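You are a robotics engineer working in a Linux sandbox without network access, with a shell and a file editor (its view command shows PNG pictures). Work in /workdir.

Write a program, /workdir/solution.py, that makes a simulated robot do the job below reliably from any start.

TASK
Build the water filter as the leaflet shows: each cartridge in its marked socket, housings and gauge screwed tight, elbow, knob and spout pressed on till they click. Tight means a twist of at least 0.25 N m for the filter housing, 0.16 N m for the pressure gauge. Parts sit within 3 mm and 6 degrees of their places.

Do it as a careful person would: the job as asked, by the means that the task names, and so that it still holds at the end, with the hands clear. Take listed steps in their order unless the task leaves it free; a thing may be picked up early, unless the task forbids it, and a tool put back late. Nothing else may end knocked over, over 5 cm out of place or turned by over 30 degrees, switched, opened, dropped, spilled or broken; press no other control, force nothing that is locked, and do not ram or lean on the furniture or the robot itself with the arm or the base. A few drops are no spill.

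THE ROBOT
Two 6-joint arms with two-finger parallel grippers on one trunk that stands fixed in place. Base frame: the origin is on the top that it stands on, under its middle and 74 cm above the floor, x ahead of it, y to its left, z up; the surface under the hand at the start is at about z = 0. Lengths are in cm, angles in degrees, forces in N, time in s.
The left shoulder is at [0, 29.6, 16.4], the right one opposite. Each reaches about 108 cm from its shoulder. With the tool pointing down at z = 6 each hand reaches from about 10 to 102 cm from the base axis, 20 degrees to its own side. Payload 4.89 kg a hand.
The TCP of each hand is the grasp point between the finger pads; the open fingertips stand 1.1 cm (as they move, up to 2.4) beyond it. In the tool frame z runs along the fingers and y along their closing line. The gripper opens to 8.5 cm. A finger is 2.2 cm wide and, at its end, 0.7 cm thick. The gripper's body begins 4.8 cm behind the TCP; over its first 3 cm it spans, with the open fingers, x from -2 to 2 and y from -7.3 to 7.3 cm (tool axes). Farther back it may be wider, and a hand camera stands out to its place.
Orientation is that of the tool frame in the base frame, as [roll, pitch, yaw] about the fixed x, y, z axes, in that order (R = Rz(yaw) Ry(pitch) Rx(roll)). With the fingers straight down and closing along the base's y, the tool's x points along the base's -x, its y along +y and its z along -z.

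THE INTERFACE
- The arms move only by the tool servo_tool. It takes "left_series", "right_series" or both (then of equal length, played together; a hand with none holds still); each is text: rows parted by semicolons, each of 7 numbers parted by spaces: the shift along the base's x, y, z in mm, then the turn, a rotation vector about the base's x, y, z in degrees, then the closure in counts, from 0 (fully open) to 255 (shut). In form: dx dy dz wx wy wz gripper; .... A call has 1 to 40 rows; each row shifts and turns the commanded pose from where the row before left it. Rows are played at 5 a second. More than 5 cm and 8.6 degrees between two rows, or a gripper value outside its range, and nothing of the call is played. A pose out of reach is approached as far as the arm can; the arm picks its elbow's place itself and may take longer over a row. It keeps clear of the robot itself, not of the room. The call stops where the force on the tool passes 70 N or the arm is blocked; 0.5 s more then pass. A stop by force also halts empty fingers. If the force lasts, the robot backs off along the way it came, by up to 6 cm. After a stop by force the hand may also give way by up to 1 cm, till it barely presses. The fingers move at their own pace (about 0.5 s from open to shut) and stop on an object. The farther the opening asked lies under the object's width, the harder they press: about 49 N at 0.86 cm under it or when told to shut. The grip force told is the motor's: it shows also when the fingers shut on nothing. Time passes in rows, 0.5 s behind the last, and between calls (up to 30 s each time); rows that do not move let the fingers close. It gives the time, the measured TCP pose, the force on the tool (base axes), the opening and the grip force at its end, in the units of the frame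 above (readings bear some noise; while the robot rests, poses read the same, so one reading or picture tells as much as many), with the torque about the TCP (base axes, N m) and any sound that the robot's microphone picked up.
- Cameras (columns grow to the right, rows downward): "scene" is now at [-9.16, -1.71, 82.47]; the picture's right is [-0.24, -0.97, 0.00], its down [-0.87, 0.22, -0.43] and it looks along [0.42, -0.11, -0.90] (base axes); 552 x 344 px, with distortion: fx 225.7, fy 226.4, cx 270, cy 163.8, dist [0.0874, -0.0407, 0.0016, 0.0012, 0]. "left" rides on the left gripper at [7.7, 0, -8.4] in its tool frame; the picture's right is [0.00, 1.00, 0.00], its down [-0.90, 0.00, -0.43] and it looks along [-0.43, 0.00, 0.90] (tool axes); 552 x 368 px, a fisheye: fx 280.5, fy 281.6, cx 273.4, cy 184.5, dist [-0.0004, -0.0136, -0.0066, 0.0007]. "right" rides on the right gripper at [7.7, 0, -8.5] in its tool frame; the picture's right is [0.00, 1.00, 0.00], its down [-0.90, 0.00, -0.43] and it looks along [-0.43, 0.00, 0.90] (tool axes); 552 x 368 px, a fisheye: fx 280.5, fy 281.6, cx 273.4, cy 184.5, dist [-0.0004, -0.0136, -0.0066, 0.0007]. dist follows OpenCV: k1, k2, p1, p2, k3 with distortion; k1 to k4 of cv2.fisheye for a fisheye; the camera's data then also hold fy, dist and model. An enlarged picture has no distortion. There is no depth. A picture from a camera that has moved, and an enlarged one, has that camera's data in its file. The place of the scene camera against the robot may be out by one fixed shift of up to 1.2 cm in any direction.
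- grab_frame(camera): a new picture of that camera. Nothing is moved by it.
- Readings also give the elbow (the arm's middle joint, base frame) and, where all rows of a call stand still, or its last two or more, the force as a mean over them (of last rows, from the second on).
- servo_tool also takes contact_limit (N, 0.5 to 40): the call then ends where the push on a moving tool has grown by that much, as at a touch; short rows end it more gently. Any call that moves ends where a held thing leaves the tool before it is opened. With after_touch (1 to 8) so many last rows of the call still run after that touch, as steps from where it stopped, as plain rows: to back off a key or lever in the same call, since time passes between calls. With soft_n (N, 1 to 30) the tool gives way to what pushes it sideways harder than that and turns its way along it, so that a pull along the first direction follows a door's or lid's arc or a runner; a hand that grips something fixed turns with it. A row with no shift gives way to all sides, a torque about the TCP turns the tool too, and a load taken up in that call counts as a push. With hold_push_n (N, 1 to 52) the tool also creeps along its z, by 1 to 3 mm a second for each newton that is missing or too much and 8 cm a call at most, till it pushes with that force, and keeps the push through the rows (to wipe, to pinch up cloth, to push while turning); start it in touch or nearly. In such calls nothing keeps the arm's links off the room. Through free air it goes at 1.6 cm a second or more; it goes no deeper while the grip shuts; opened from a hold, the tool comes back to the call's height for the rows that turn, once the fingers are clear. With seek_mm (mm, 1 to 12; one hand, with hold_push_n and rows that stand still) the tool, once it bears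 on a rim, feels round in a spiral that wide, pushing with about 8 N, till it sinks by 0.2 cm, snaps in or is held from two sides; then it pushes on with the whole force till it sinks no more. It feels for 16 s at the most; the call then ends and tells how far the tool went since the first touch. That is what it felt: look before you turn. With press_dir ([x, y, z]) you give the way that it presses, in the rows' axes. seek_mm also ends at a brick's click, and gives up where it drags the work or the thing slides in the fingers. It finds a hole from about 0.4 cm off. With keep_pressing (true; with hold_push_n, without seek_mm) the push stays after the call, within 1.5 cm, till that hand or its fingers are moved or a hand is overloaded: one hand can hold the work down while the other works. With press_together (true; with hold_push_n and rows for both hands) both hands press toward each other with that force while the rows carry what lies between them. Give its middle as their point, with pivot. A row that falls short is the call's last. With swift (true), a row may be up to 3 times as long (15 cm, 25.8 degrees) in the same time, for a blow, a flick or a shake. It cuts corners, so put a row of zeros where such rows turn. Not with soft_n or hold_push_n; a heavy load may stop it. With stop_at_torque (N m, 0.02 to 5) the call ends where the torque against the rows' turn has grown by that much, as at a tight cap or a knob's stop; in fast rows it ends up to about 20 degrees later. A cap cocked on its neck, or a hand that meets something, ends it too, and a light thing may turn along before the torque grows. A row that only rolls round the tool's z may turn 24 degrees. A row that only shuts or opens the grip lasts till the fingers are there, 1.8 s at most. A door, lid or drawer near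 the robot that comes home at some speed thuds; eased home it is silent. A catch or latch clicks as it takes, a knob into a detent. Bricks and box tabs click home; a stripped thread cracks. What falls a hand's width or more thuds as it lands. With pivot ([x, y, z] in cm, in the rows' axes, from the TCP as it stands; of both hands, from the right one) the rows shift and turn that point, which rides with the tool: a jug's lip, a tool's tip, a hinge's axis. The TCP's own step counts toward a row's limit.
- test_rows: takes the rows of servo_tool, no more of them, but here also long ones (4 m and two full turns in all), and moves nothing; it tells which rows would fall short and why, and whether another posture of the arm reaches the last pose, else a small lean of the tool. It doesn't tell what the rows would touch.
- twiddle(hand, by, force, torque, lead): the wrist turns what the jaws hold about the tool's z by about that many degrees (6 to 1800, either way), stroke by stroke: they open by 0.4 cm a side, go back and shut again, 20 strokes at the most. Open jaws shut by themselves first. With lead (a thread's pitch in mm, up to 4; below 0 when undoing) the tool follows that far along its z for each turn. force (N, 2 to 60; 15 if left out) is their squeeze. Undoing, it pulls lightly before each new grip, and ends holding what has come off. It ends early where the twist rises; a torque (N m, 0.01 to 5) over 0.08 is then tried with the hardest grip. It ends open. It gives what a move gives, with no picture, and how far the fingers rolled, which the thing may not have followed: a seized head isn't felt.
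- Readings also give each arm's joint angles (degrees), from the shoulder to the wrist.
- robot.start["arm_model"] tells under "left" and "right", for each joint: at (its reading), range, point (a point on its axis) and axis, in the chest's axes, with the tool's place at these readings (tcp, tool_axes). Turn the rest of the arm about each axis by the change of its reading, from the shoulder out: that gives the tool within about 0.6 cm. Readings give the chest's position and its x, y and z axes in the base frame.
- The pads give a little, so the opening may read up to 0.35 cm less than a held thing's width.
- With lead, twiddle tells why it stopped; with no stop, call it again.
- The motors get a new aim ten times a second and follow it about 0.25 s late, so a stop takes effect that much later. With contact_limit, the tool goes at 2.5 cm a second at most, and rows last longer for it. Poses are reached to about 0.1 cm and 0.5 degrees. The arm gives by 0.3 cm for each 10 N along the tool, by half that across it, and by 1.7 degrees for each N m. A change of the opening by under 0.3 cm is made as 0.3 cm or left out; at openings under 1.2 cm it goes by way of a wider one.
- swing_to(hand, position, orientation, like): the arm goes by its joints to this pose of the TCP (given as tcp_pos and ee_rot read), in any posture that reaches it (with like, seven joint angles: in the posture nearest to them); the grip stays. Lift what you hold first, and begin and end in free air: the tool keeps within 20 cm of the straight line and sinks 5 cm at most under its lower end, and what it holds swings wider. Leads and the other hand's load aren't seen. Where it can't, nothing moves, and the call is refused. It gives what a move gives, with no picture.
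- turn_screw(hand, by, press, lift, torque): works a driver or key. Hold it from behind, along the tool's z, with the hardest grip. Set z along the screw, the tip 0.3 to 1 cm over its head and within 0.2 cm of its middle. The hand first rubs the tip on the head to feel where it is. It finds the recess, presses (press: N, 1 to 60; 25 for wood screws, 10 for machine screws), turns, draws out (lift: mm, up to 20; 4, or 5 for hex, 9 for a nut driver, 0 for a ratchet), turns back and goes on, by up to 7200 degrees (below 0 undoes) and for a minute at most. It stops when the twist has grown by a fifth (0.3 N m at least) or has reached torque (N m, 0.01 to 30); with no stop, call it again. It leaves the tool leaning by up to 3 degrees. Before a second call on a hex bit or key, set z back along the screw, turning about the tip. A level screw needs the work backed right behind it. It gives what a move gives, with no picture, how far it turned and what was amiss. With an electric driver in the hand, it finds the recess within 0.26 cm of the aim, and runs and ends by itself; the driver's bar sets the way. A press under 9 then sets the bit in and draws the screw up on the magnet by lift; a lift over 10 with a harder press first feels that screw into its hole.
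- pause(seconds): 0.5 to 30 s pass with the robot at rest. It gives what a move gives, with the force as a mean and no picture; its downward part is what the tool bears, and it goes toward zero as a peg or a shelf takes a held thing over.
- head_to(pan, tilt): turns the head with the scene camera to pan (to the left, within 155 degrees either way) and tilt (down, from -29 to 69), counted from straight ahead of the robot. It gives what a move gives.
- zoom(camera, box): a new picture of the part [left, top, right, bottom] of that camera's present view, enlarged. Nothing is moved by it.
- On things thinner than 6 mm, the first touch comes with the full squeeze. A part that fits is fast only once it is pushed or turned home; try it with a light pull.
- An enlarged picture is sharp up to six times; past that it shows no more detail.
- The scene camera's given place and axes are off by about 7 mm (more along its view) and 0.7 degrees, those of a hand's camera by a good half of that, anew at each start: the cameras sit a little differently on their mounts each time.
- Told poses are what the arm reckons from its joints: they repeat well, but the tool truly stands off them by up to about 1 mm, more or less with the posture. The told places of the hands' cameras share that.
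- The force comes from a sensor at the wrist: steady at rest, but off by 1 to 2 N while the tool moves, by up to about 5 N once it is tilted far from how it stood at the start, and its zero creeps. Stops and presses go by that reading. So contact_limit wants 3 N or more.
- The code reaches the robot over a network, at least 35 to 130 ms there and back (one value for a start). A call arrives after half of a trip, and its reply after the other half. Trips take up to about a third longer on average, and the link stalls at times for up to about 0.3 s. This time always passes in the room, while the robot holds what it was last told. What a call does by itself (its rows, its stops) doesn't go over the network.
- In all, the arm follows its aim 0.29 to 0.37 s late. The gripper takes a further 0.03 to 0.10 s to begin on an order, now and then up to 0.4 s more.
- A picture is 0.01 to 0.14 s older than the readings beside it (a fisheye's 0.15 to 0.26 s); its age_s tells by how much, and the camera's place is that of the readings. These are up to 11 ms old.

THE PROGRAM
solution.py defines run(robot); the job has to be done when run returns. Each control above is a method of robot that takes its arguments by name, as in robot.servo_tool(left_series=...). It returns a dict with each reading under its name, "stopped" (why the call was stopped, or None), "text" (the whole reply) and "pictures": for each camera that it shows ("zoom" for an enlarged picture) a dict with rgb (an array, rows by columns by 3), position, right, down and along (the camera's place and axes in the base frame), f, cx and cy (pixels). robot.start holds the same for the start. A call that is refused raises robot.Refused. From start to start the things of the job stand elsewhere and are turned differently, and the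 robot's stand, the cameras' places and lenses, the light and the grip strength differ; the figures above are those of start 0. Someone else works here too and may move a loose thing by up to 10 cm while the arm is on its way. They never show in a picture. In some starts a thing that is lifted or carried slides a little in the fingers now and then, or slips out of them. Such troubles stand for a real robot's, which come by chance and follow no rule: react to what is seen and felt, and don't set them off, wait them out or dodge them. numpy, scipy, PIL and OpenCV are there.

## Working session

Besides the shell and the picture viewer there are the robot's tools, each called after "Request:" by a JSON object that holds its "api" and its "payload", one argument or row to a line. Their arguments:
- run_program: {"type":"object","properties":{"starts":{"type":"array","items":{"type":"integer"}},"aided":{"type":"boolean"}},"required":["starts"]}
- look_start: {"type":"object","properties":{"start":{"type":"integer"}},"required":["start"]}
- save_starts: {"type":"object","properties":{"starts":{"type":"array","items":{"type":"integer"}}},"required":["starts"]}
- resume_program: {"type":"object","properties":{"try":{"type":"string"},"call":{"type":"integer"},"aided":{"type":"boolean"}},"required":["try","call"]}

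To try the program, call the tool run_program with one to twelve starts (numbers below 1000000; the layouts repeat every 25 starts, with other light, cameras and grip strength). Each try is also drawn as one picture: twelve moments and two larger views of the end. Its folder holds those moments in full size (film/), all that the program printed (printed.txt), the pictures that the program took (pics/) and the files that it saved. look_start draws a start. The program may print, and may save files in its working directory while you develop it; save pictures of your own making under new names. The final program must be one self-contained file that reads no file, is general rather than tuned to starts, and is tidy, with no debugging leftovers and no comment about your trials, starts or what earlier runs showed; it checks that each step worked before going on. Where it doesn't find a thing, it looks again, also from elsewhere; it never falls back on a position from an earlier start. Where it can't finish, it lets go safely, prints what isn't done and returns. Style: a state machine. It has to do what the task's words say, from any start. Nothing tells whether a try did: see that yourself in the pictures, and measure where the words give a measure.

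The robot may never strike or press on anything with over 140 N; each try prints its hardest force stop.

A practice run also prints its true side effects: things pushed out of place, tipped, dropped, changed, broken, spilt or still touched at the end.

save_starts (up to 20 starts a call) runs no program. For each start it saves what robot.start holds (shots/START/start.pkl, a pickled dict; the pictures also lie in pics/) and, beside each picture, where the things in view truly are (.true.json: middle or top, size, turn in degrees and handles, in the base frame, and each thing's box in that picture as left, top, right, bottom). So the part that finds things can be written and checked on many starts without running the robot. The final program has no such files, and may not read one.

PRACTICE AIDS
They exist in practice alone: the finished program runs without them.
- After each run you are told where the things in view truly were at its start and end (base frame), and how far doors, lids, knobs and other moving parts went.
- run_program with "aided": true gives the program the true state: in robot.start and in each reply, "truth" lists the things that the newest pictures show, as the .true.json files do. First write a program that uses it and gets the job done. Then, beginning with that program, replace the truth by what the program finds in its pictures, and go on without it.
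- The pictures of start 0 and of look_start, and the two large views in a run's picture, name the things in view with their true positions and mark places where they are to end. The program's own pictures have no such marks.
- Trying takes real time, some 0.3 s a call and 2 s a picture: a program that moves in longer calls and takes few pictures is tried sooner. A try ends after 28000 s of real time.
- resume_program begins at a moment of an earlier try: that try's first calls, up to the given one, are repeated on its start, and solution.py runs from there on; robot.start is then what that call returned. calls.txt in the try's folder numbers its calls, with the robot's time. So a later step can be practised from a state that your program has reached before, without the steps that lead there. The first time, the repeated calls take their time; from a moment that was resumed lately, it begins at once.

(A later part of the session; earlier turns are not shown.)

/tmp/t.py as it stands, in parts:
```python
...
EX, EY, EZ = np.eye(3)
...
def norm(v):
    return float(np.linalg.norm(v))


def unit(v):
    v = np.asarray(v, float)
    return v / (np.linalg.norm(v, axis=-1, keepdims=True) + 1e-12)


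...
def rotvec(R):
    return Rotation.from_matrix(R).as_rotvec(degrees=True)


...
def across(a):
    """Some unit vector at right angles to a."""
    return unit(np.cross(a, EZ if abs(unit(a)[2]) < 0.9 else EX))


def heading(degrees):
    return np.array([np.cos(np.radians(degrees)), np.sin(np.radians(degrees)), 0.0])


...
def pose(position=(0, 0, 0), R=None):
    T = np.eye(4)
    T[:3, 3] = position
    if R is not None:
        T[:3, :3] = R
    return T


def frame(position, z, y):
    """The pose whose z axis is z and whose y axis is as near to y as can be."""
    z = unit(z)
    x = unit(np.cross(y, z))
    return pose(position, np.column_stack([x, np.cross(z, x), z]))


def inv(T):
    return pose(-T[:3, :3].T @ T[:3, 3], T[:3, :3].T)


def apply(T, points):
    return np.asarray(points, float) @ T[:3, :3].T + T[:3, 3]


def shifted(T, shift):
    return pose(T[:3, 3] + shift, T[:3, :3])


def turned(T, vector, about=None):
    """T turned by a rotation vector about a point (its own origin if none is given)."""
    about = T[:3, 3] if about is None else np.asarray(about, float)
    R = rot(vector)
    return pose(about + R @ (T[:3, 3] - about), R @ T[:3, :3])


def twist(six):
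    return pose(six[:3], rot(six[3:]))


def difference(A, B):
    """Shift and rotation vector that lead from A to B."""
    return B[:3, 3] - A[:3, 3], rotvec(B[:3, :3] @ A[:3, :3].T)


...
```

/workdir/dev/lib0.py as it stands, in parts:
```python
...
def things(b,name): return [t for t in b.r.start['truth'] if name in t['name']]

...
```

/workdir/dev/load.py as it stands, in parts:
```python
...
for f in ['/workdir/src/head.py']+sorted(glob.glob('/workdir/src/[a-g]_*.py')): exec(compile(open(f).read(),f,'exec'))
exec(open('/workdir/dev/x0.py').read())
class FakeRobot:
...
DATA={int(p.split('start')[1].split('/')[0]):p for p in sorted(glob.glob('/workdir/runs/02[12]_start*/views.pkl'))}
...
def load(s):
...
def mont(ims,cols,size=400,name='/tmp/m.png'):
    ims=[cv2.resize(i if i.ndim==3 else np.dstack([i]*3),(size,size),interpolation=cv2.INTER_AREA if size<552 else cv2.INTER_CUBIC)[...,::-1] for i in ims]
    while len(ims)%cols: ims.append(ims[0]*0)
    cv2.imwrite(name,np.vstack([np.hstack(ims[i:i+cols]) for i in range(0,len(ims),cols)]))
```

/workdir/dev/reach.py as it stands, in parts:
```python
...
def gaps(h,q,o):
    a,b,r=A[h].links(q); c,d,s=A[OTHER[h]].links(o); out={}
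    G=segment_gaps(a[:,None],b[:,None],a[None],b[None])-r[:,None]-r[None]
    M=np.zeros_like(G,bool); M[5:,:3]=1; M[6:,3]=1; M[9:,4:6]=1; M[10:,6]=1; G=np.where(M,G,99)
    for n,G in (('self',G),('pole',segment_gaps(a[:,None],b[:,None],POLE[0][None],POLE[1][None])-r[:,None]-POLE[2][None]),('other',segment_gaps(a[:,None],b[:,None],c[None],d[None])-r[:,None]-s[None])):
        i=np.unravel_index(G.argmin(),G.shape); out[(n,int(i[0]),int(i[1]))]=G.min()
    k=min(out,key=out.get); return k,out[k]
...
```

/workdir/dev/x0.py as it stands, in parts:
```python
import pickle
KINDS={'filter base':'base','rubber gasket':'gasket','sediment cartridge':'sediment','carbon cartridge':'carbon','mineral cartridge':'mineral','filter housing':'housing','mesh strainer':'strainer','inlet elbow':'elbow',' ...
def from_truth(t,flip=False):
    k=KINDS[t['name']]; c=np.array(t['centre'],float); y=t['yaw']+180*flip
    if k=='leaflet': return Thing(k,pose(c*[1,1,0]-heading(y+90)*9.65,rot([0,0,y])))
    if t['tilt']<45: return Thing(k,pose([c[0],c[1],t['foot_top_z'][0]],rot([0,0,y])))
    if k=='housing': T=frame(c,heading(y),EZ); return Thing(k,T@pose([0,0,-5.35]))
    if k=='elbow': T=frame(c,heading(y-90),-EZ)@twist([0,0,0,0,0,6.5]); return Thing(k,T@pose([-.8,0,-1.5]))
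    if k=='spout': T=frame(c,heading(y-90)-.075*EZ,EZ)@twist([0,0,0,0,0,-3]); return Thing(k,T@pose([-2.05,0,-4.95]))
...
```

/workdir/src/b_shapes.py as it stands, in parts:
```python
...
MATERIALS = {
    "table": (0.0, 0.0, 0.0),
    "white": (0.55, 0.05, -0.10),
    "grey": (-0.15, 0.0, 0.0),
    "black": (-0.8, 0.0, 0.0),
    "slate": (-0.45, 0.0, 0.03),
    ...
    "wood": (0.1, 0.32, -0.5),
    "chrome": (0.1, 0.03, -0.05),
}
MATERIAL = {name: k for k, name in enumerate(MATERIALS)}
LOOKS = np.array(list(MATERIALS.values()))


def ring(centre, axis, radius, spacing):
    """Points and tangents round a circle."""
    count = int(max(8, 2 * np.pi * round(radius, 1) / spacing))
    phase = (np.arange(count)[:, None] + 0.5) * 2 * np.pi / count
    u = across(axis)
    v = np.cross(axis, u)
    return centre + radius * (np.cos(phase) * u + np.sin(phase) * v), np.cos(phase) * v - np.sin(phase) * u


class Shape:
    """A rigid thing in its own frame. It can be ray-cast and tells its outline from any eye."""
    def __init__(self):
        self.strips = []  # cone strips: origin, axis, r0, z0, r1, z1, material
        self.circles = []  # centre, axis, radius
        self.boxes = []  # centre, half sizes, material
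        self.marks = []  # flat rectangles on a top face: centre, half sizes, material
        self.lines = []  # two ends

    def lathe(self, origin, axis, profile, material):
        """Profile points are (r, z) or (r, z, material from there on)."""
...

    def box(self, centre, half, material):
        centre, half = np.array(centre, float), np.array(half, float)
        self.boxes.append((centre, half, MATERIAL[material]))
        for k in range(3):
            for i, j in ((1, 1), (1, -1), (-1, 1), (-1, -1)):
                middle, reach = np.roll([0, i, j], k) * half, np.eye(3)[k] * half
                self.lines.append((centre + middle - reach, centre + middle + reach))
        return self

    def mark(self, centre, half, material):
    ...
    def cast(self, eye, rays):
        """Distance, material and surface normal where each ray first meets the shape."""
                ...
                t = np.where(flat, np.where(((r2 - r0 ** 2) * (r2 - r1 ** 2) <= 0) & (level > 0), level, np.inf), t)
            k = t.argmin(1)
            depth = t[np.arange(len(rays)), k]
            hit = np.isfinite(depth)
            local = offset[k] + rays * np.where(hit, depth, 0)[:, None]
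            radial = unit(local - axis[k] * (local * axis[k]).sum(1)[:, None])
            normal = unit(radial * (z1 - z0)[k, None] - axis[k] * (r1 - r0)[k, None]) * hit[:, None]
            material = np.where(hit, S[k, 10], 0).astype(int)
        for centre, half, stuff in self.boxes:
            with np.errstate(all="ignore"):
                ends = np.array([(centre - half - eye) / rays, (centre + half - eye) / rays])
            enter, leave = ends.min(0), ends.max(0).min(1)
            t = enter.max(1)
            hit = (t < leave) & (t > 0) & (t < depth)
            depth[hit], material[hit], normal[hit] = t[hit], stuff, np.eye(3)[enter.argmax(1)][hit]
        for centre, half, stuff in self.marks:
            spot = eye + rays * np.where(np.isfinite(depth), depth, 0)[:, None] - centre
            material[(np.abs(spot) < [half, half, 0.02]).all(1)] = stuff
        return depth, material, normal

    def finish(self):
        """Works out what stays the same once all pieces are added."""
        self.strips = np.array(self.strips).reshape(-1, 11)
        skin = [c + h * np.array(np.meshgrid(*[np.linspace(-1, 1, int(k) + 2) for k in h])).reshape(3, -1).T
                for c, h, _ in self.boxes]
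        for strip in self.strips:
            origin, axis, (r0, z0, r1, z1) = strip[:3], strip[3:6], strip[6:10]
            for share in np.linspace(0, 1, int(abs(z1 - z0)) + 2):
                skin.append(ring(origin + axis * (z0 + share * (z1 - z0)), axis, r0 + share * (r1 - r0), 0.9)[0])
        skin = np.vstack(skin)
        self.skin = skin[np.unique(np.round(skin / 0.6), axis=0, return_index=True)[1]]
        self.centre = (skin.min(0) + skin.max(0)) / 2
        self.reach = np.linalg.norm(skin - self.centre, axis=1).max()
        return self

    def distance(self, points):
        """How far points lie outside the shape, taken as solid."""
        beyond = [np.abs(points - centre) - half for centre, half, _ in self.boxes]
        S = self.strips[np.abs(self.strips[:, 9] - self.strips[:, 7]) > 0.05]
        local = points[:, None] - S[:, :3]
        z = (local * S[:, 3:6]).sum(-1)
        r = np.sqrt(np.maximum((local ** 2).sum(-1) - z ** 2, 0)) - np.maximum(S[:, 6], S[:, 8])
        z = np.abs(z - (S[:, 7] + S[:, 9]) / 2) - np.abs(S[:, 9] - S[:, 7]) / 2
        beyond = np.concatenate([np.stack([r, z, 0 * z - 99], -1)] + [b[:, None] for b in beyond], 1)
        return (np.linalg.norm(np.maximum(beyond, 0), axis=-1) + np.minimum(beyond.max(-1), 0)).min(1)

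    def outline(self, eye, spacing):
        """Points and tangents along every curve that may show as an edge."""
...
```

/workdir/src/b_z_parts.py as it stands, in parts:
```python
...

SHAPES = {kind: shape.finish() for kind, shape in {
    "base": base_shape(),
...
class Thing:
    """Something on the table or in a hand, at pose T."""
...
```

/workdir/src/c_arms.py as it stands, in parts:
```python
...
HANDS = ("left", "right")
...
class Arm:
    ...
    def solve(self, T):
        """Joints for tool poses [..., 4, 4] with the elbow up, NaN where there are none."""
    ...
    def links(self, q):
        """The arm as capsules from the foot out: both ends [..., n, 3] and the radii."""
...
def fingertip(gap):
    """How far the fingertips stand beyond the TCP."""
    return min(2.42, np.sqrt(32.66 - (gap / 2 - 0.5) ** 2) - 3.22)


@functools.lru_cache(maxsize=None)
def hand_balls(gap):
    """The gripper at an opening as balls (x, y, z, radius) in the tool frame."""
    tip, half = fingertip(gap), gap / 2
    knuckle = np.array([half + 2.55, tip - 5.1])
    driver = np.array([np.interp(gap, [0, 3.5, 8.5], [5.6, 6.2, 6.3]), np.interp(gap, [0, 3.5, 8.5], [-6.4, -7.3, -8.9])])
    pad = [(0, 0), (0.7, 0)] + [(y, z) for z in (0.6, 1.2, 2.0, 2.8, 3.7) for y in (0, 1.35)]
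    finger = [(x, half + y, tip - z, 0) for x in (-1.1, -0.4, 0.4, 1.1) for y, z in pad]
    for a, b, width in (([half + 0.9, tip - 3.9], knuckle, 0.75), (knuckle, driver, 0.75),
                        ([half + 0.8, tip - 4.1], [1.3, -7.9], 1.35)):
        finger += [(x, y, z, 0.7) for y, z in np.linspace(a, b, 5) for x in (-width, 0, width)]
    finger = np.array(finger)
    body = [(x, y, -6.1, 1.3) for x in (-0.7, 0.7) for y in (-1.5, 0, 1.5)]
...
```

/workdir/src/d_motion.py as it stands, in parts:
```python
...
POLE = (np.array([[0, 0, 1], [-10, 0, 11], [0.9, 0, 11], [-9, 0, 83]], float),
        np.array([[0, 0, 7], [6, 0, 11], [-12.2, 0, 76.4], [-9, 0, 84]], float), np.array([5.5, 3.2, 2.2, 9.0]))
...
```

View /tmp/m.png

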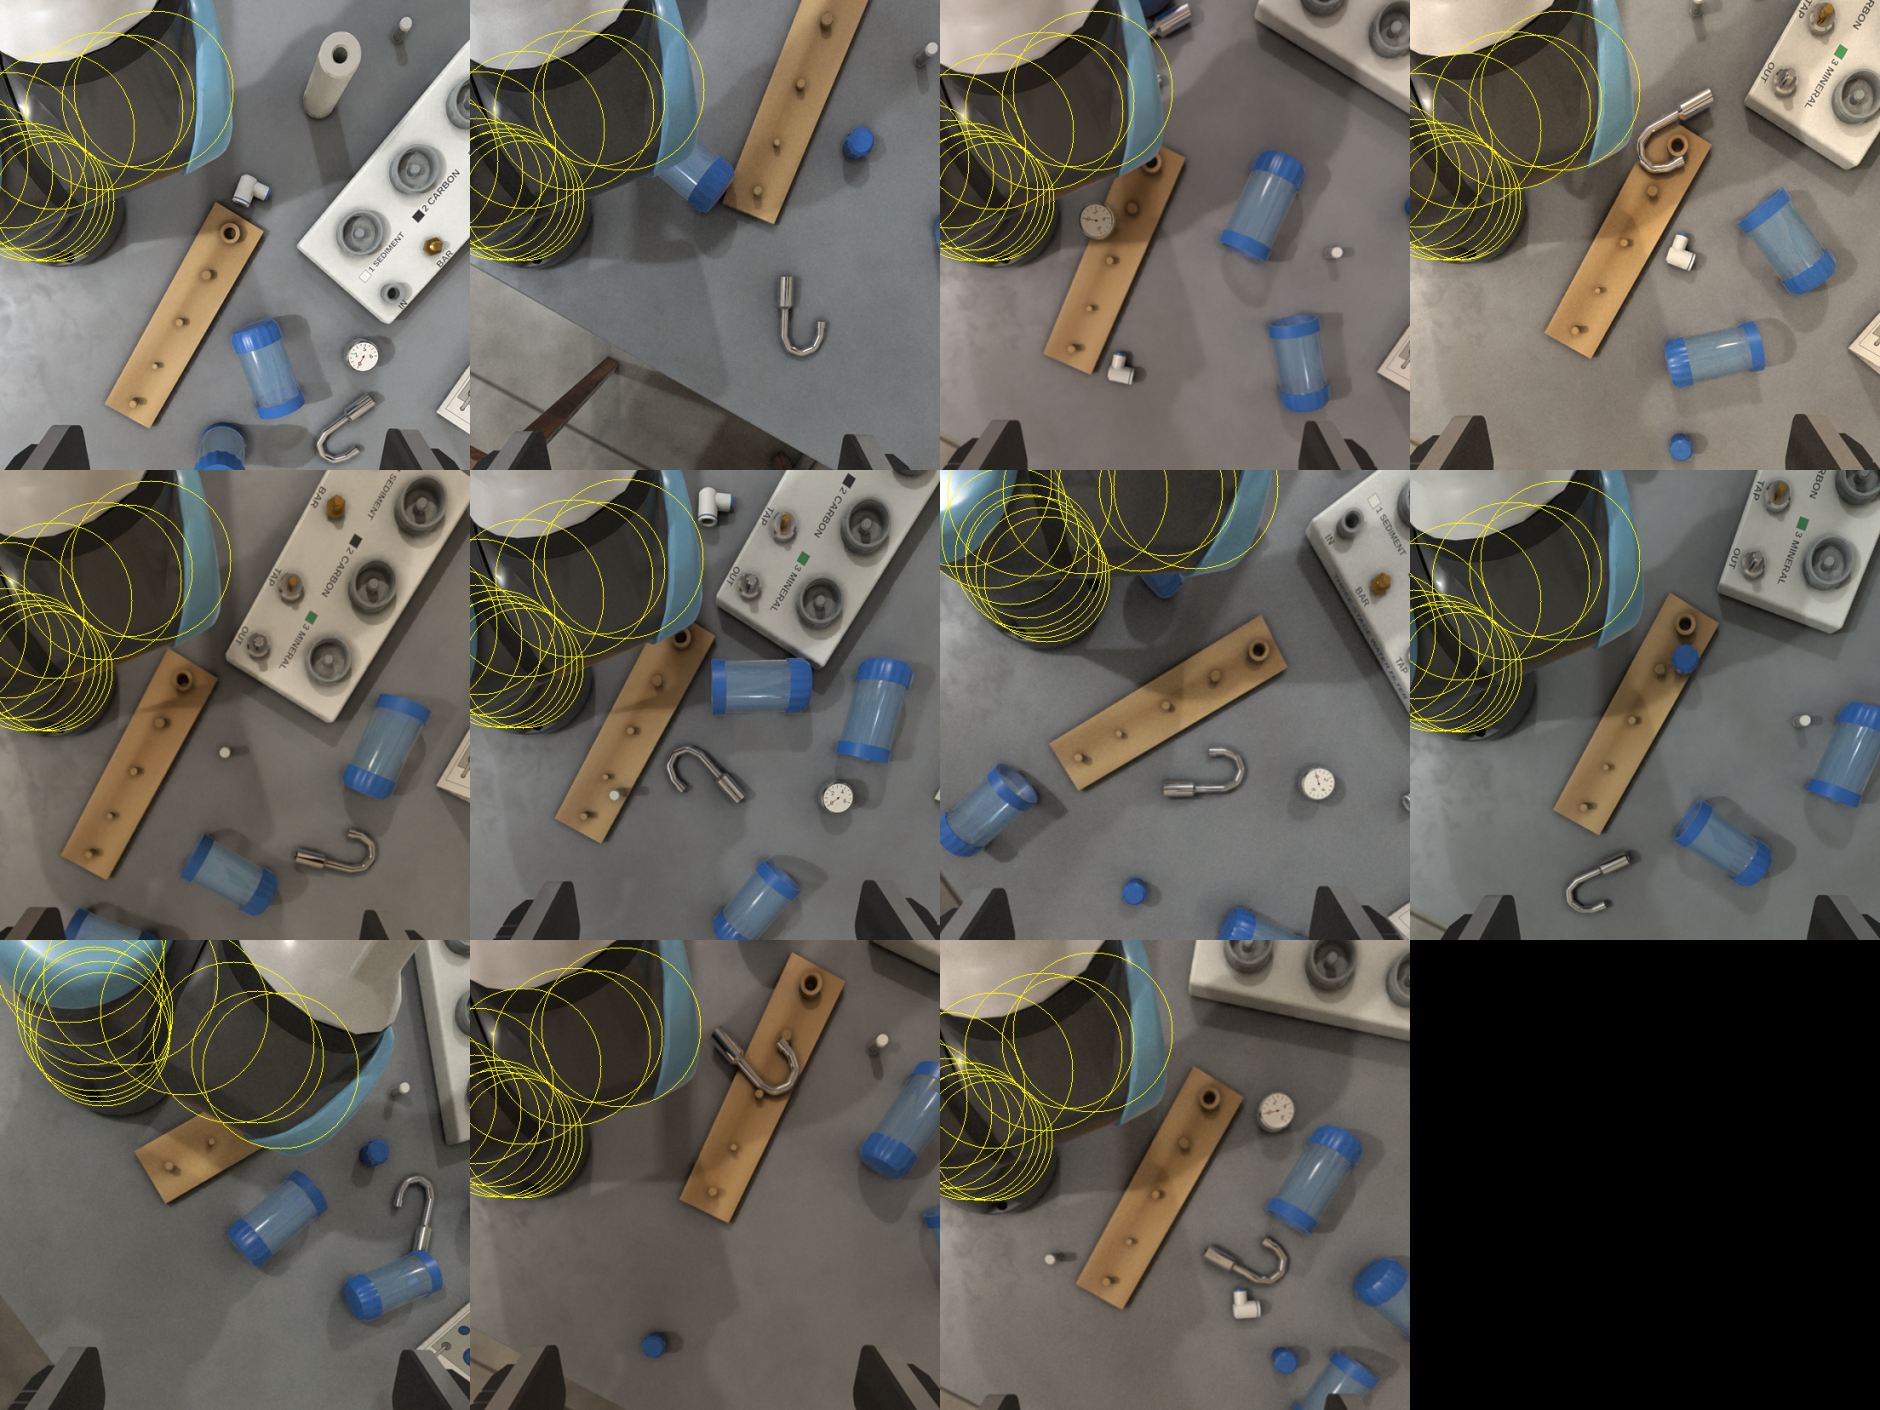

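```bash
cd /workdir; python3 - <<'E'
import re
s=open('src/b_shapes.py').read()
# boxes with their own pose
s=s.replace('''        self.boxes = []  # centre, half sizes, material''','''        self.boxes = []  # pose, half sizes, material''')
s=s.replace('''    def box(self, centre, half, material):
        centre, half = np.array(centre, float), np.array(half, float)
        self.boxes.append((centre, half, MATERIAL[material]))
        for k in range(3):
            for i, j in ((1, 1), (1, -1), (-1, 1), (-1, -1)):
                middle, reach = np.roll([0, i, j], k) * half, np.eye(3)[k] * half
                self.lines.append((centre + middle - reach, centre + middle + reach))
        return self
''','''    def box(self, centre, half, material, lean=0.0):
        T, half = twist([*centre, lean, 0, 0]), np.array(half, float)
        self.boxes.append((T, half, MATERIAL[material]))
        for k in range(3):
            for i, j in ((1, 1), (1, -1), (-1, 1), (-1, -1)):
                middle, reach = np.roll([0, i, j], k) * half, np.eye(3)[k] * half
                self.lines.append(apply(T, [middle - reach, middle + reach]))
        return self
''')
s=s.replace('''        for centre, half, stuff in self.boxes:
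            with np.errstate(all="ignore"):
                ends = np.array([(centre - half - eye) / rays, (centre + half - eye) / rays])
''','''        for T, half, stuff in self.boxes:
            with np.errstate(all="ignore"):
                ends = (np.array([[-half], [half]]) - apply(inv(T), eye)) / (rays @ T[:3, :3])
''').replace('''t[hit], stuff, np.eye(3)[enter.argmax(1)][hit]''','''t[hit], stuff, T[:3, :3].T[enter.argmax(1)][hit]''')
s=s.replace('''        skin = [c + h * np.array(np.meshgrid(*[np.linspace(-1, 1, int(k) + 2) for k in h])).reshape(3, -1).T
                for c, h, _ in self.boxes]''','''        skin = [apply(T, half * np.array(np.meshgrid(*[np.linspace(-1, 1, int(k) + 2) for k in half])).reshape(3, -1).T)
                for T, half, _ in self.boxes]''')
s=s.replace('''np.abs(points - centre) - half for centre, half, _ in self.boxes]''','''np.abs(apply(inv(T), points)) - half for T, half, _ in self.boxes]''')
s=s.rstrip()+'''

    def edges(self, eye, count):
        """Points, tangents and weights of the edges that show from an eye."""
        points, tangents = self.outline(eye, 14 * self.reach / count)
        far = np.linalg.norm(points - eye, axis=1)
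        aside = 0.04 * unit(np.cross(points - eye, tangents))
        (d0, m0, n0), (d1, m1, n1) = (self.cast(eye, unit(points + side - eye)) for side in (aside, -aside))
        d0, d1 = np.minimum(d0 - far, 99), np.minimum(d1 - far, 99)
        shown = (np.minimum(d0, d1) > -0.45) & (np.minimum(np.abs(d0), np.abs(d1)) < 0.55)
        weights = np.where(m0 != m1, 1.0, 0.4 * ((np.abs((n0 * n1).sum(1)) < 0.75) | (np.abs(d0 - d1) > 0.5))) * shown
        return points[weights > 0], tangents[weights > 0], weights[weights > 0]

    @functools.lru_cache(maxsize=None)
    def probes(self, direction):
        """What to test in a picture taken from one of the DIRECTIONS: edges, and spots with their materials."""
        toward = DIRECTIONS[direction]
        eye = self.centre + (25 + 2 * self.reach) * toward
        grid = np.mgrid[-1:1:32j, -1:1:32j].reshape(2, -1).T @ [across(toward), np.cross(toward, across(toward))]
        rays = unit(self.centre + self.reach * grid - eye)
        depth, material, _ = self.cast(eye, rays)
        patches = material.reshape(32, 32)
        even = (ndimage.minimum_filter(patches, 2) == ndimage.maximum_filter(patches, 2)).ravel()
        spots = np.flatnonzero((material > 0) & (even | ((even * material > 0).sum() < 30)))
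        spots = spots[np.linspace(0, len(spots) - 1, min(len(spots), 32)).astype(int)]
        edges = self.edges(eye, 70)
        edges = [part[np.linspace(0, len(part) - 1, 64).astype(int)].astype(np.float32) for part in edges]
        return *edges, (eye + rays[spots] * depth[spots, None]).astype(np.float32), material[spots]
'''
s=s.replace('''

def ring(''','''_k = np.arange(260) + 0.5
DIRECTIONS = np.column_stack([np.sqrt(1 - (_k / 130 - 1) ** 2) * np.array([np.cos(2.4 * _k), np.sin(2.4 * _k)])[i] for i in (0, 1)] + [_k / 130 - 1])


def ring(''',1)
open('src/b_shapes.py','w').write(s)
s=open('src/b_z_parts.py').read()
s=s.replace('''SHAPES = {kind''','''def rest_shape():
    shape = Shape().box([0, 0, 0.25], [12.0, 3.4, 0.25], "wood")
    return shape.box([0, 1.35, 1.0], [12.0, 0.5, 0.5], "wood").box([0, -1.35, 1.0], [12.0, 0.5, 0.5], "wood")


def board_shape():
    shape = Shape().box([0, 0, 0.5], [14.0, 3.2, 0.5], "wood")
    for x, radius in ((-5.5, 0.5), (0, 0.4), (5.5, 0.35), (11, 0.45)):
        shape.lathe([x, 0, 1], EZ, [(radius, 0), (radius, 1.3), (0, 1.3)], "wood")
    return shape.lathe([-11, 0, 1], EZ, [(1.1, 0), (1.1, 1.3), (0.7, 1.3, "hole"), (0.7, 0), (0, 0)], "wood")


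def leaflet_shape():
    return Shape().box([0, -4.8, 13.25], [21, 0.1, 14.1], "paper", -20).box([0, 4.8, 13.25], [21, 0.1, 14.1], "paper", 20)


SHAPES = {kind''')
s=re.sub(r'    "rest": .*\n    "board": .*\n    "leaflet": .*\n','    "rest": rest_shape(),\n    "board": board_shape(),\n    "leaflet": leaflet_shape(),\n',s)
open('src/b_z_parts.py','w').write(s)
s=open('src/b_shapes.py').read()
s=s.replace('''    "chrome": (0.1, 0.03, -0.05),''','''    "chrome": (0.1, 0.03, -0.05),
    "paper": (0.3, 0.05, -0.12),''')
open('src/b_shapes.py','w').write(s)
s=open('dev/x0.py').read()
s=s.replace("pose(c*[1,1,0]-heading(y+90)*9.65,","pose(c*[1,1,0],").replace("'water filter leaflet':'leaflet'}","'water filter leaflet':'leaflet','gasket rest':'rest','fittings board':'board'}")
open('dev/x0.py','w').write(s)
s=open('src/e_views.py').read()
s+='''
    @functools.cached_property
    def logs(self):
        return cv2.GaussianBlur(np.log(self.rgb.astype(np.float32) + 20), (0, 0), 1.0)

    @functools.cached_property
    def colours(self):
        """Brightness, red and blue of each pixel, as in MATERIALS but not yet set against the table."""
        red, green, blue = cv2.GaussianBlur(self.logs, (0, 0), 1.2).transpose(2, 0, 1)
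        return np.dstack([(red + green + blue) / 3, red - green, blue - green])

    @functools.cached_property
    def edge_distance(self):
        """For eight directions, how many pixels away the nearest edge of that direction is."""
        dx, dy = (cv2.Sobel(self.logs, -1, *order) / 8 for order in ((1, 0), (0, 1)))
        strength = np.hypot(dx, dy)
        level = 4000 * np.clip(2.2 * np.median(strength.max(2)), 0.012, 0.02)
        edges = cv2.Canny(*[(4000 * d).astype(np.int16) for d in (dx, dy)], level, 1.6 * level, L2gradient=True) > 0
        dx, dy = (np.take_along_axis(d, strength.argmax(2)[..., None], 2)[..., 0] for d in (dx, dy))
        direction = np.arctan2(dx, -dy) * 8 / np.pi
        free = [~(edges & (np.abs((direction - k + 4) % 8 - 4) < 1.1)) for k in range(8)]
        return np.array([cv2.distanceTransform(f.astype(np.uint8), cv2.DIST_L2, 3).clip(0, 255) for f in free], np.uint8)

    def pixels(self, local):
        """Where points in the camera's frame show."""
        return local[..., :2] / np.maximum(local[..., 2:], 0.5) * self.f + self.middle

    def rays(self, pixels):
        return unit(np.column_stack([(pixels - self.middle) / self.f, np.ones(len(pixels))])) @ self.T[:3, :3].T

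    def expect(self, things):
        """Works out how far the camera sees in each direction before it meets the robot or one of these things."""
        eye, self.range = self.T[:3, 3], np.full((self.rgb.shape[0] // 4, self.rgb.shape[1] // 4), 999.0)
        rays = self.rays(np.mgrid[:self.range.shape[1], :self.range.shape[0]].T.reshape(-1, 2) * 4 + 1.5)
        depth = self.range.reshape(-1)
        solids = [(thing.shape, thing.T) for thing in things]
        capsules = list(zip(*POLE))
        for hand in HANDS:
            solids.append((hand_shape(round(self.gaps[hand], 1)), self.tools[hand]))
            capsules += list(zip(*self.links[hand]))[:7 if hand == self.camera.hand else 11]
        for a, b, radius in capsules:
            for centre in np.linspace(a, b, int(2 * norm(b - a) / radius) + 2) - eye:
                ahead = rays @ centre
                covered = (ahead > 0) & (centre @ centre - ahead ** 2 < (1.2 * radius + 0.4) ** 2)
                depth[covered] = np.minimum(depth[covered], norm(centre) - radius)
        for shape, T in solids:
            centre = apply(T, shape.centre) - eye
            near = np.flatnonzero(centre @ centre - np.maximum(rays @ centre, 0) ** 2 < shape.reach ** 2)
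            if len(near):
                depth[near] = np.minimum(depth[near], shape.cast(apply(inv(T), eye), rays[near] @ T[:3, :3])[0])
        self.range = np.pad(ndimage.minimum_filter(self.range, 3)[1:-1, 1:-1], 1)

    def shows(self, local):
        """The pixels (row, column) of points in the camera's frame, and whether they are in plain view."""
        u = self.pixels(local) + 0.5
        row, column = (u[..., k].clip(0, 4 * self.range.shape[1 - k] - 1).astype(int) for k in (1, 0))
        far = np.sqrt((local * local).sum(-1))
        return row, column, (far < self.range[row >> 2, column >> 2] + 0.9) & (local[..., 2] > 2)
'''
open('src/e_views.py','w').write(s)
s=open('src/c_arms.py').read()
s=s.rstrip()+'''


@functools.lru_cache(maxsize=None)
def hand_shape(gap):
    """The gripper at an opening as boxes that hide what is behind them."""
    tip, shape = fingertip(gap), Shape().box([0, 0, -8.5], [2.1, 6.6, 3.4], "black")
    for side in (1, -1):
        shape.box([0, side * (gap / 2 + 0.68), tip - 1.85], [1.12, 0.7, 1.9], "black")
        shape.box([0, side * (gap / 2 + 2.0), tip - 5.6], [1.6, 1.9, 2.0], "black")
    return shape.finish()
'''
open('src/c_arms.py','w').write(s)
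E
cat > src/f_match.py <<'E'


# ----------------------------------------------------------------------------
# Finding: shapes are matched to the edges and colours of views, then fitted to the edges
# ----------------------------------------------------------------------------
# Poses are in the base frame or, where a holder is named, in that hand's tool frame.
def to_camera(view, holder):
    return inv(view.T) @ view.tools[holder] if holder else inv(view.T)


def likeness(shape, poses, views, tolerance, holder=None, stride=1):
    """How well the shape, at each of the poses, explains the views: 0 to 1."""
    total, weight = np.zeros((2, len(poses)))
    for view in views:
        C = to_camera(view, holder)
        centres = apply(C, poses[:, :3, :3] @ shape.centre + poses[:, :3, 3])
        size = np.array(view.rgb.shape[1::-1]) / 2
        reach = 0.5 * shape.reach * view.f / np.maximum(centres[:, 2:], 1)
        inside = np.flatnonzero((np.abs(view.pixels(centres) - size) < size + reach).all(1) & (centres[:, 2] > 4))
        local = (C @ poses[inside]).astype(np.float32)
        directions = (-(centres[inside, None].astype(np.float32) @ local[:, :3, :3])[:, 0] @ DIRECTIONS.T).argmax(1)
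        for direction in np.unique(directions):
            chosen = directions == direction
            R, shift = local[chosen, :3, :3].transpose(0, 2, 1), local[chosen, None, :3, 3]
            points, tangents, weights, spots, materials = (part[::stride] for part in shape.probes(direction))
            points, tangents = points @ R + shift, tangents @ R
            row, column, seen = view.shows(points)
            along = tangents[..., :2] * points[..., 2:] - points[..., :2] * tangents[..., 2:]
            bins = np.rint(np.arctan2(along[..., 1], along[..., 0]) * 8 / np.pi).astype(int) % 8
            off = view.edge_distance[bins, row, column] / (1.5 + tolerance * view.f / np.maximum(points[..., 2], 1))
            share = seen @ weights
            edges = (np.maximum(1 - off * off, 0) * seen) @ weights / (share + 1e-6)
            row, column, seen = view.shows(spots @ R + shift)
            odd = (view.colours[row, column] - view.camera.table - LOOKS[materials]) / SPREADS[materials]
            colours = (seen / (1 + ((odd * odd).sum(-1) / 8) ** 2)).sum(1) / (seen.sum(1) + 1e-6)
            share = (share / weights.sum()) ** 2
            total[inside[chosen]] += share * edges * colours
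            weight[inside[chosen]] += share
    return total / (weight + 0.1)


def jiggled(shape, poses, spread, count, random):
    """Each pose, and copies of it that are shifted and turned about the shape's centre at random."""
    six = random.normal(size=(len(poses), count, 6)) * spread
    six[:, 0] = 0
    R = Rotation.from_rotvec(six[..., 3:].reshape(-1, 3), degrees=True).as_matrix().reshape(-1, count, 3, 3)
    new = np.repeat(poses[:, None], count, 1)
    centres = new[..., :3, :3] @ shape.centre + new[..., :3, 3] + six[..., :3]
    new[..., :3, :3] = R @ new[..., :3, :3]
    new[..., :3, 3] = centres - new[..., :3, :3] @ shape.centre
    return new


def distinct(shape, poses, scores, apart, count):
    """The best poses that lie so far apart or face another way."""
    order = np.argsort(-scores)[:60 * count]
    marks = np.hstack([poses[order, :3, :3] @ shape.centre + poses[order, :3, 3],
                       poses[order, :3, 2] * apart, poses[order, :3, 0] * apart * (not shape.round)])
    kept, left = [], np.ones(len(order), bool)
    while left.any() and len(kept) < count:
        kept.append(order[left.argmax()])
        left &= np.linalg.norm(marks - marks[left.argmax()], axis=1) > apart
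    return poses[kept]


def search(shape, poses, views, tolerance, spread, count, holder=None):
    """Homes in from guesses that are good to a tolerance. Gives the best poses that differ."""
    random = np.random.default_rng(0)
    if len(poses) > 2000:
        poses = poses[np.argsort(-likeness(shape, poses, views, tolerance, holder, stride=4))[:2000 + len(poses) // 50]]
    poses = distinct(shape, poses, likeness(shape, poses, views, tolerance, holder), 1.5 * tolerance, 8 * count)
    for level, keep in ((0.7, 6), (0.5, 4), (0.35, 3), (0.25, 2), (0.15, 1.5), (0.1, 1)):
        tries = jiggled(shape, poses, level * np.asarray(spread), 50, random)
        scores = likeness(shape, tries.reshape(-1, 4, 4), views, level * tolerance, holder).reshape(len(poses), -1)
        poses = distinct(shape, tries[np.arange(len(poses)), scores.argmax(1)], scores.max(1), tolerance, int(keep * count))
    return poses


def edge_points(shape, T, view, radius, holder):
    """Outline points of the shape, and for each the plane through the eye in which the picture has its edge."""
    C = to_camera(view, holder) @ T
    points, tangents, weights = shape.edges(inv(C)[:3, 3], 160 + 24 * shape.reach)
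    seen = view.shows(apply(C, points))[2]
    points, tangents, weights, whole = points[seen], tangents[seen], weights[seen], weights.sum()
    if len(points) < 8:
        return points[:0], points[:0], weights[:0]
    u = view.pixels(apply(C, points))
    along = unit(view.pixels(apply(C, points + 0.01 * tangents)) - u)
    normal = along[:, ::-1] * [1, -1]
    reach = 2 + radius * view.f / apply(C, shape.centre)[2]
    steps = np.arange(-int(reach) - 1.5, int(reach) + 1.6, 0.5)
    profile = 0
    for aside in (-2, 0, 2):
        grid = (u[:, None] + steps[:, None] * normal[:, None] + aside * along[:, None]).astype(np.float32)
        profile += cv2.remap(view.logs, grid, None, cv2.INTER_LINEAR, borderMode=cv2.BORDER_REPLICATE) / 3
    slope = np.linalg.norm(profile[:, 2:] - profile[:, :-2], axis=2)
    before, peak, after, steps = slope[:, :-2], slope[:, 1:-1], slope[:, 2:], steps[2:-2]
    merit = np.sqrt(peak.clip(0, 0.15)) * np.exp(-(steps / reach) ** 2) * ((peak >= before) & (peak > after) & (peak > 0.015))
    best = np.arange(len(u)), merit.argmax(1)
    offset = steps[best[1]] + 0.25 * ((before - after) / np.minimum(before - 2 * peak + after, -1e-6))[best].clip(-1, 1)
    found = u + offset[:, None] * normal
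    planes = unit(np.column_stack([normal * view.f, ((view.middle - found) * normal).sum(1)]))
    return points, planes, weights / whole * (merit[best] > 0) * (peak[best] / 0.06).clip(0, 1)


def fit(shape, T, views, slack, radius=0.3, holder=None, calibrate=False, starts=None):
    """Fits the pose to the edges in the views. The slack tells how far (cm, degrees) it may be off in each way.

    With calibrate, the error of the views' camera is fitted too; starts are each view's own first poses."""
    first, camera = T, views[0].camera
    slack = np.concatenate([slack, [0.5] * 6 if calibrate else [1e-6] * 6])
    while radius > 0.04:
        found = [edge_points(shape, own, view, radius, holder) for view, own in zip(views, starts or [T] * len(views))]
        for scale in (9.0, 9.0, 3.0, 1.0, 1.0) if starts else (2.0, 1.0, 1.0):
            centre = apply(T, shape.centre)
            away = np.concatenate([centre - apply(first, shape.centre), difference(first, T)[1],
                                   *difference(np.eye(4), camera.error if calibrate else np.eye(4))])
            stiffness, pull = np.diag(slack ** -2.0), -away / slack ** 2
            for view, (points, planes, weights) in zip(views, found):
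                C, world = to_camera(view, holder), apply(T, points)
                local = apply(C, world)
                miss, push = (local * planes).sum(1), planes @ C[:3, :3]
                mount = camera.error @ view.told
                back, lever = -planes @ mount[:3, :3].T, apply(mount, local) - camera.error[:3, 3]
                J = np.hstack([push, np.radians(np.cross(world - centre, push)), back, np.radians(np.cross(lever, back))])
                noise = 0.02 + 0.3 * local[:, 2] / view.f
                weights = 20 * weights / noise ** 2 / (1 + (miss / (scale * (noise + radius / 4))) ** 2)
                stiffness, pull = stiffness + J.T @ (J * weights[:, None]), pull - J.T @ (weights * miss)
            step = np.linalg.solve(stiffness, pull)
            T = shifted(turned(T, step[3:6], centre), step[:3])
            if calibrate:
                camera.error = shifted(turned(camera.error, step[9:]), step[6:9])
        radius, starts = radius * 0.62, None
    return T
E
python3 - <<'E'
s=open('/workdir/src/b_shapes.py').read()
s=s.replace('''LOOKS = np.array(list(MATERIALS.values()))
''','''LOOKS = np.array(list(MATERIALS.values()), np.float32)
SPREADS = np.tile(np.float32([0.3, 0.1, 0.12]), (len(LOOKS), 1))
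''')
s=s.replace('''        self.reach = np''','''        self.round = not self.boxes and not self.strips[:, [0, 1, 3, 4]].any()
        self.reach = np''')
open('/workdir/src/b_shapes.py','w').write(s)
E
cat >> dev/load.py <<'E'
def overlay(v,things,holder=None,crop=None):
    S=2; im=cv2.resize((255*(v.rgb/255.)**.8).astype(np.uint8),None,fx=S,fy=S,interpolation=cv2.INTER_CUBIC); us=[]
    for t in things:
        C=to_camera(v,holder)@t.T
        if apply(C,t.shape.centre)[2]<4: continue
        P,_,w=t.shape.edges(inv(C)[:3,3],200+20*t.shape.reach); X=apply(C,P); ok=v.shows(X)[2] if hasattr(v,'range') else np.ones(len(P),bool)
        for u,k,ww in zip((v.pixels(X)+.5)*S-.5,ok,w):
            if np.abs(u).max()<5000: cv2.circle(im,(int(round(u[0])),int(round(u[1]))),1,((255,0,0) if ww>.5 else (255,255,0)) if k else (0,255,255),-1)
        us.append(v.pixels(apply(C,t.shape.centre))*S); r=t.shape.reach*v.f/apply(C,t.shape.centre)[2]*S
    if crop: r=int(r*crop); im=cv2.getRectSubPix(im,(2*r,2*r),tuple(map(float,us[0])))
    return im
def table_colour(cams,views):
    for h,c in cams.items():
        S=[]
        for v in views:
            if v.camera is c and v.tag=='survey':
                v.expect([]); G=np.array([[x,y,0.] for x in range(5,60,2) for y in range(-44,45,2)]); r,cc,ok=v.shows(apply(inv(v.T),G)); S.append(v.colours[r,cc][ok])
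        c.table=np.median(np.vstack(S),0)
def calibrate(cams,views,base,verbose=True):
    out=[]
    for h,c in cams.items():
        V=[v for v in views if v.camera is c and v.tag=='cal']; sh=base.shape
        for v in V: v.expect([])
        st=[fit(sh,search(sh,base.T[None],[v],1.2,[1.2,1.2,.8,0,0,2],1)[0],[v],[1,1,1,1,1,2],.3) for v in V]
        T=fit(sh,base.T,V,[9,9,.02,.05,.05,9],.2,calibrate=True,starts=st); out.append(T)
        if verbose: print('  ',h,c.error[:3,3].round(2),rotvec(c.error[:3,:3]).round(2),'base off',(T[:3,3]-base.T[:3,3]).round(2),difference(base.T,T)[1].round(2),[likeness(sh,T[None],[v],.05)[0].round(2).item() for v in V])
    return out
E
cat > /tmp/a.py <<'E'
exec(open('/workdir/dev/load.py').read())
ims=[]
for s in DATA:
    rig,cams,views,tr=load(s); t=time.time(); table_colour(cams,views)
    base=from_truth([t for t in tr if 'base' in t['name']][0]); t1=time.time(); Ts=calibrate(cams,views,base); print(s,round(t1-t,1),round(time.time()-t1,1))
    ims.append(overlay([v for v in views if v.tag=='cal'][3],[Thing('base',Ts[0])]))
mont(ims[:6],3,660)
E
python3 /tmp/a.py
```

```text
Traceback (most recent call last):
  File "/tmp/a.py", line 4, in <module>
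    rig,cams,views,tr=load(s); t=time.time(); table_colour(cams,views)
                                              ~~~~~~~~~~~~^^^^^^^^^^^^
  File "<string>", line 38, in table_colour
  File "/workdir/src/e_views.py", line 132, in expect
    depth[near] = np.minimum(depth[near], shape.cast(apply(inv(T), eye), rays[near] @ T[:3, :3])[0])
                                          ~~~~~~~~~~^^^^^^^^^^^^^^^^^^^^^^^^^^^^^^^^^^^^^^^^^^^^
  File "/workdir/src/b_shapes.py", line 82, in cast
    if self.strips:
       ^^^^^^^^^^^
ValueError: The truth value of an empty array is ambiguous. Use `array.size > 0` to check that an array is not empty.
```

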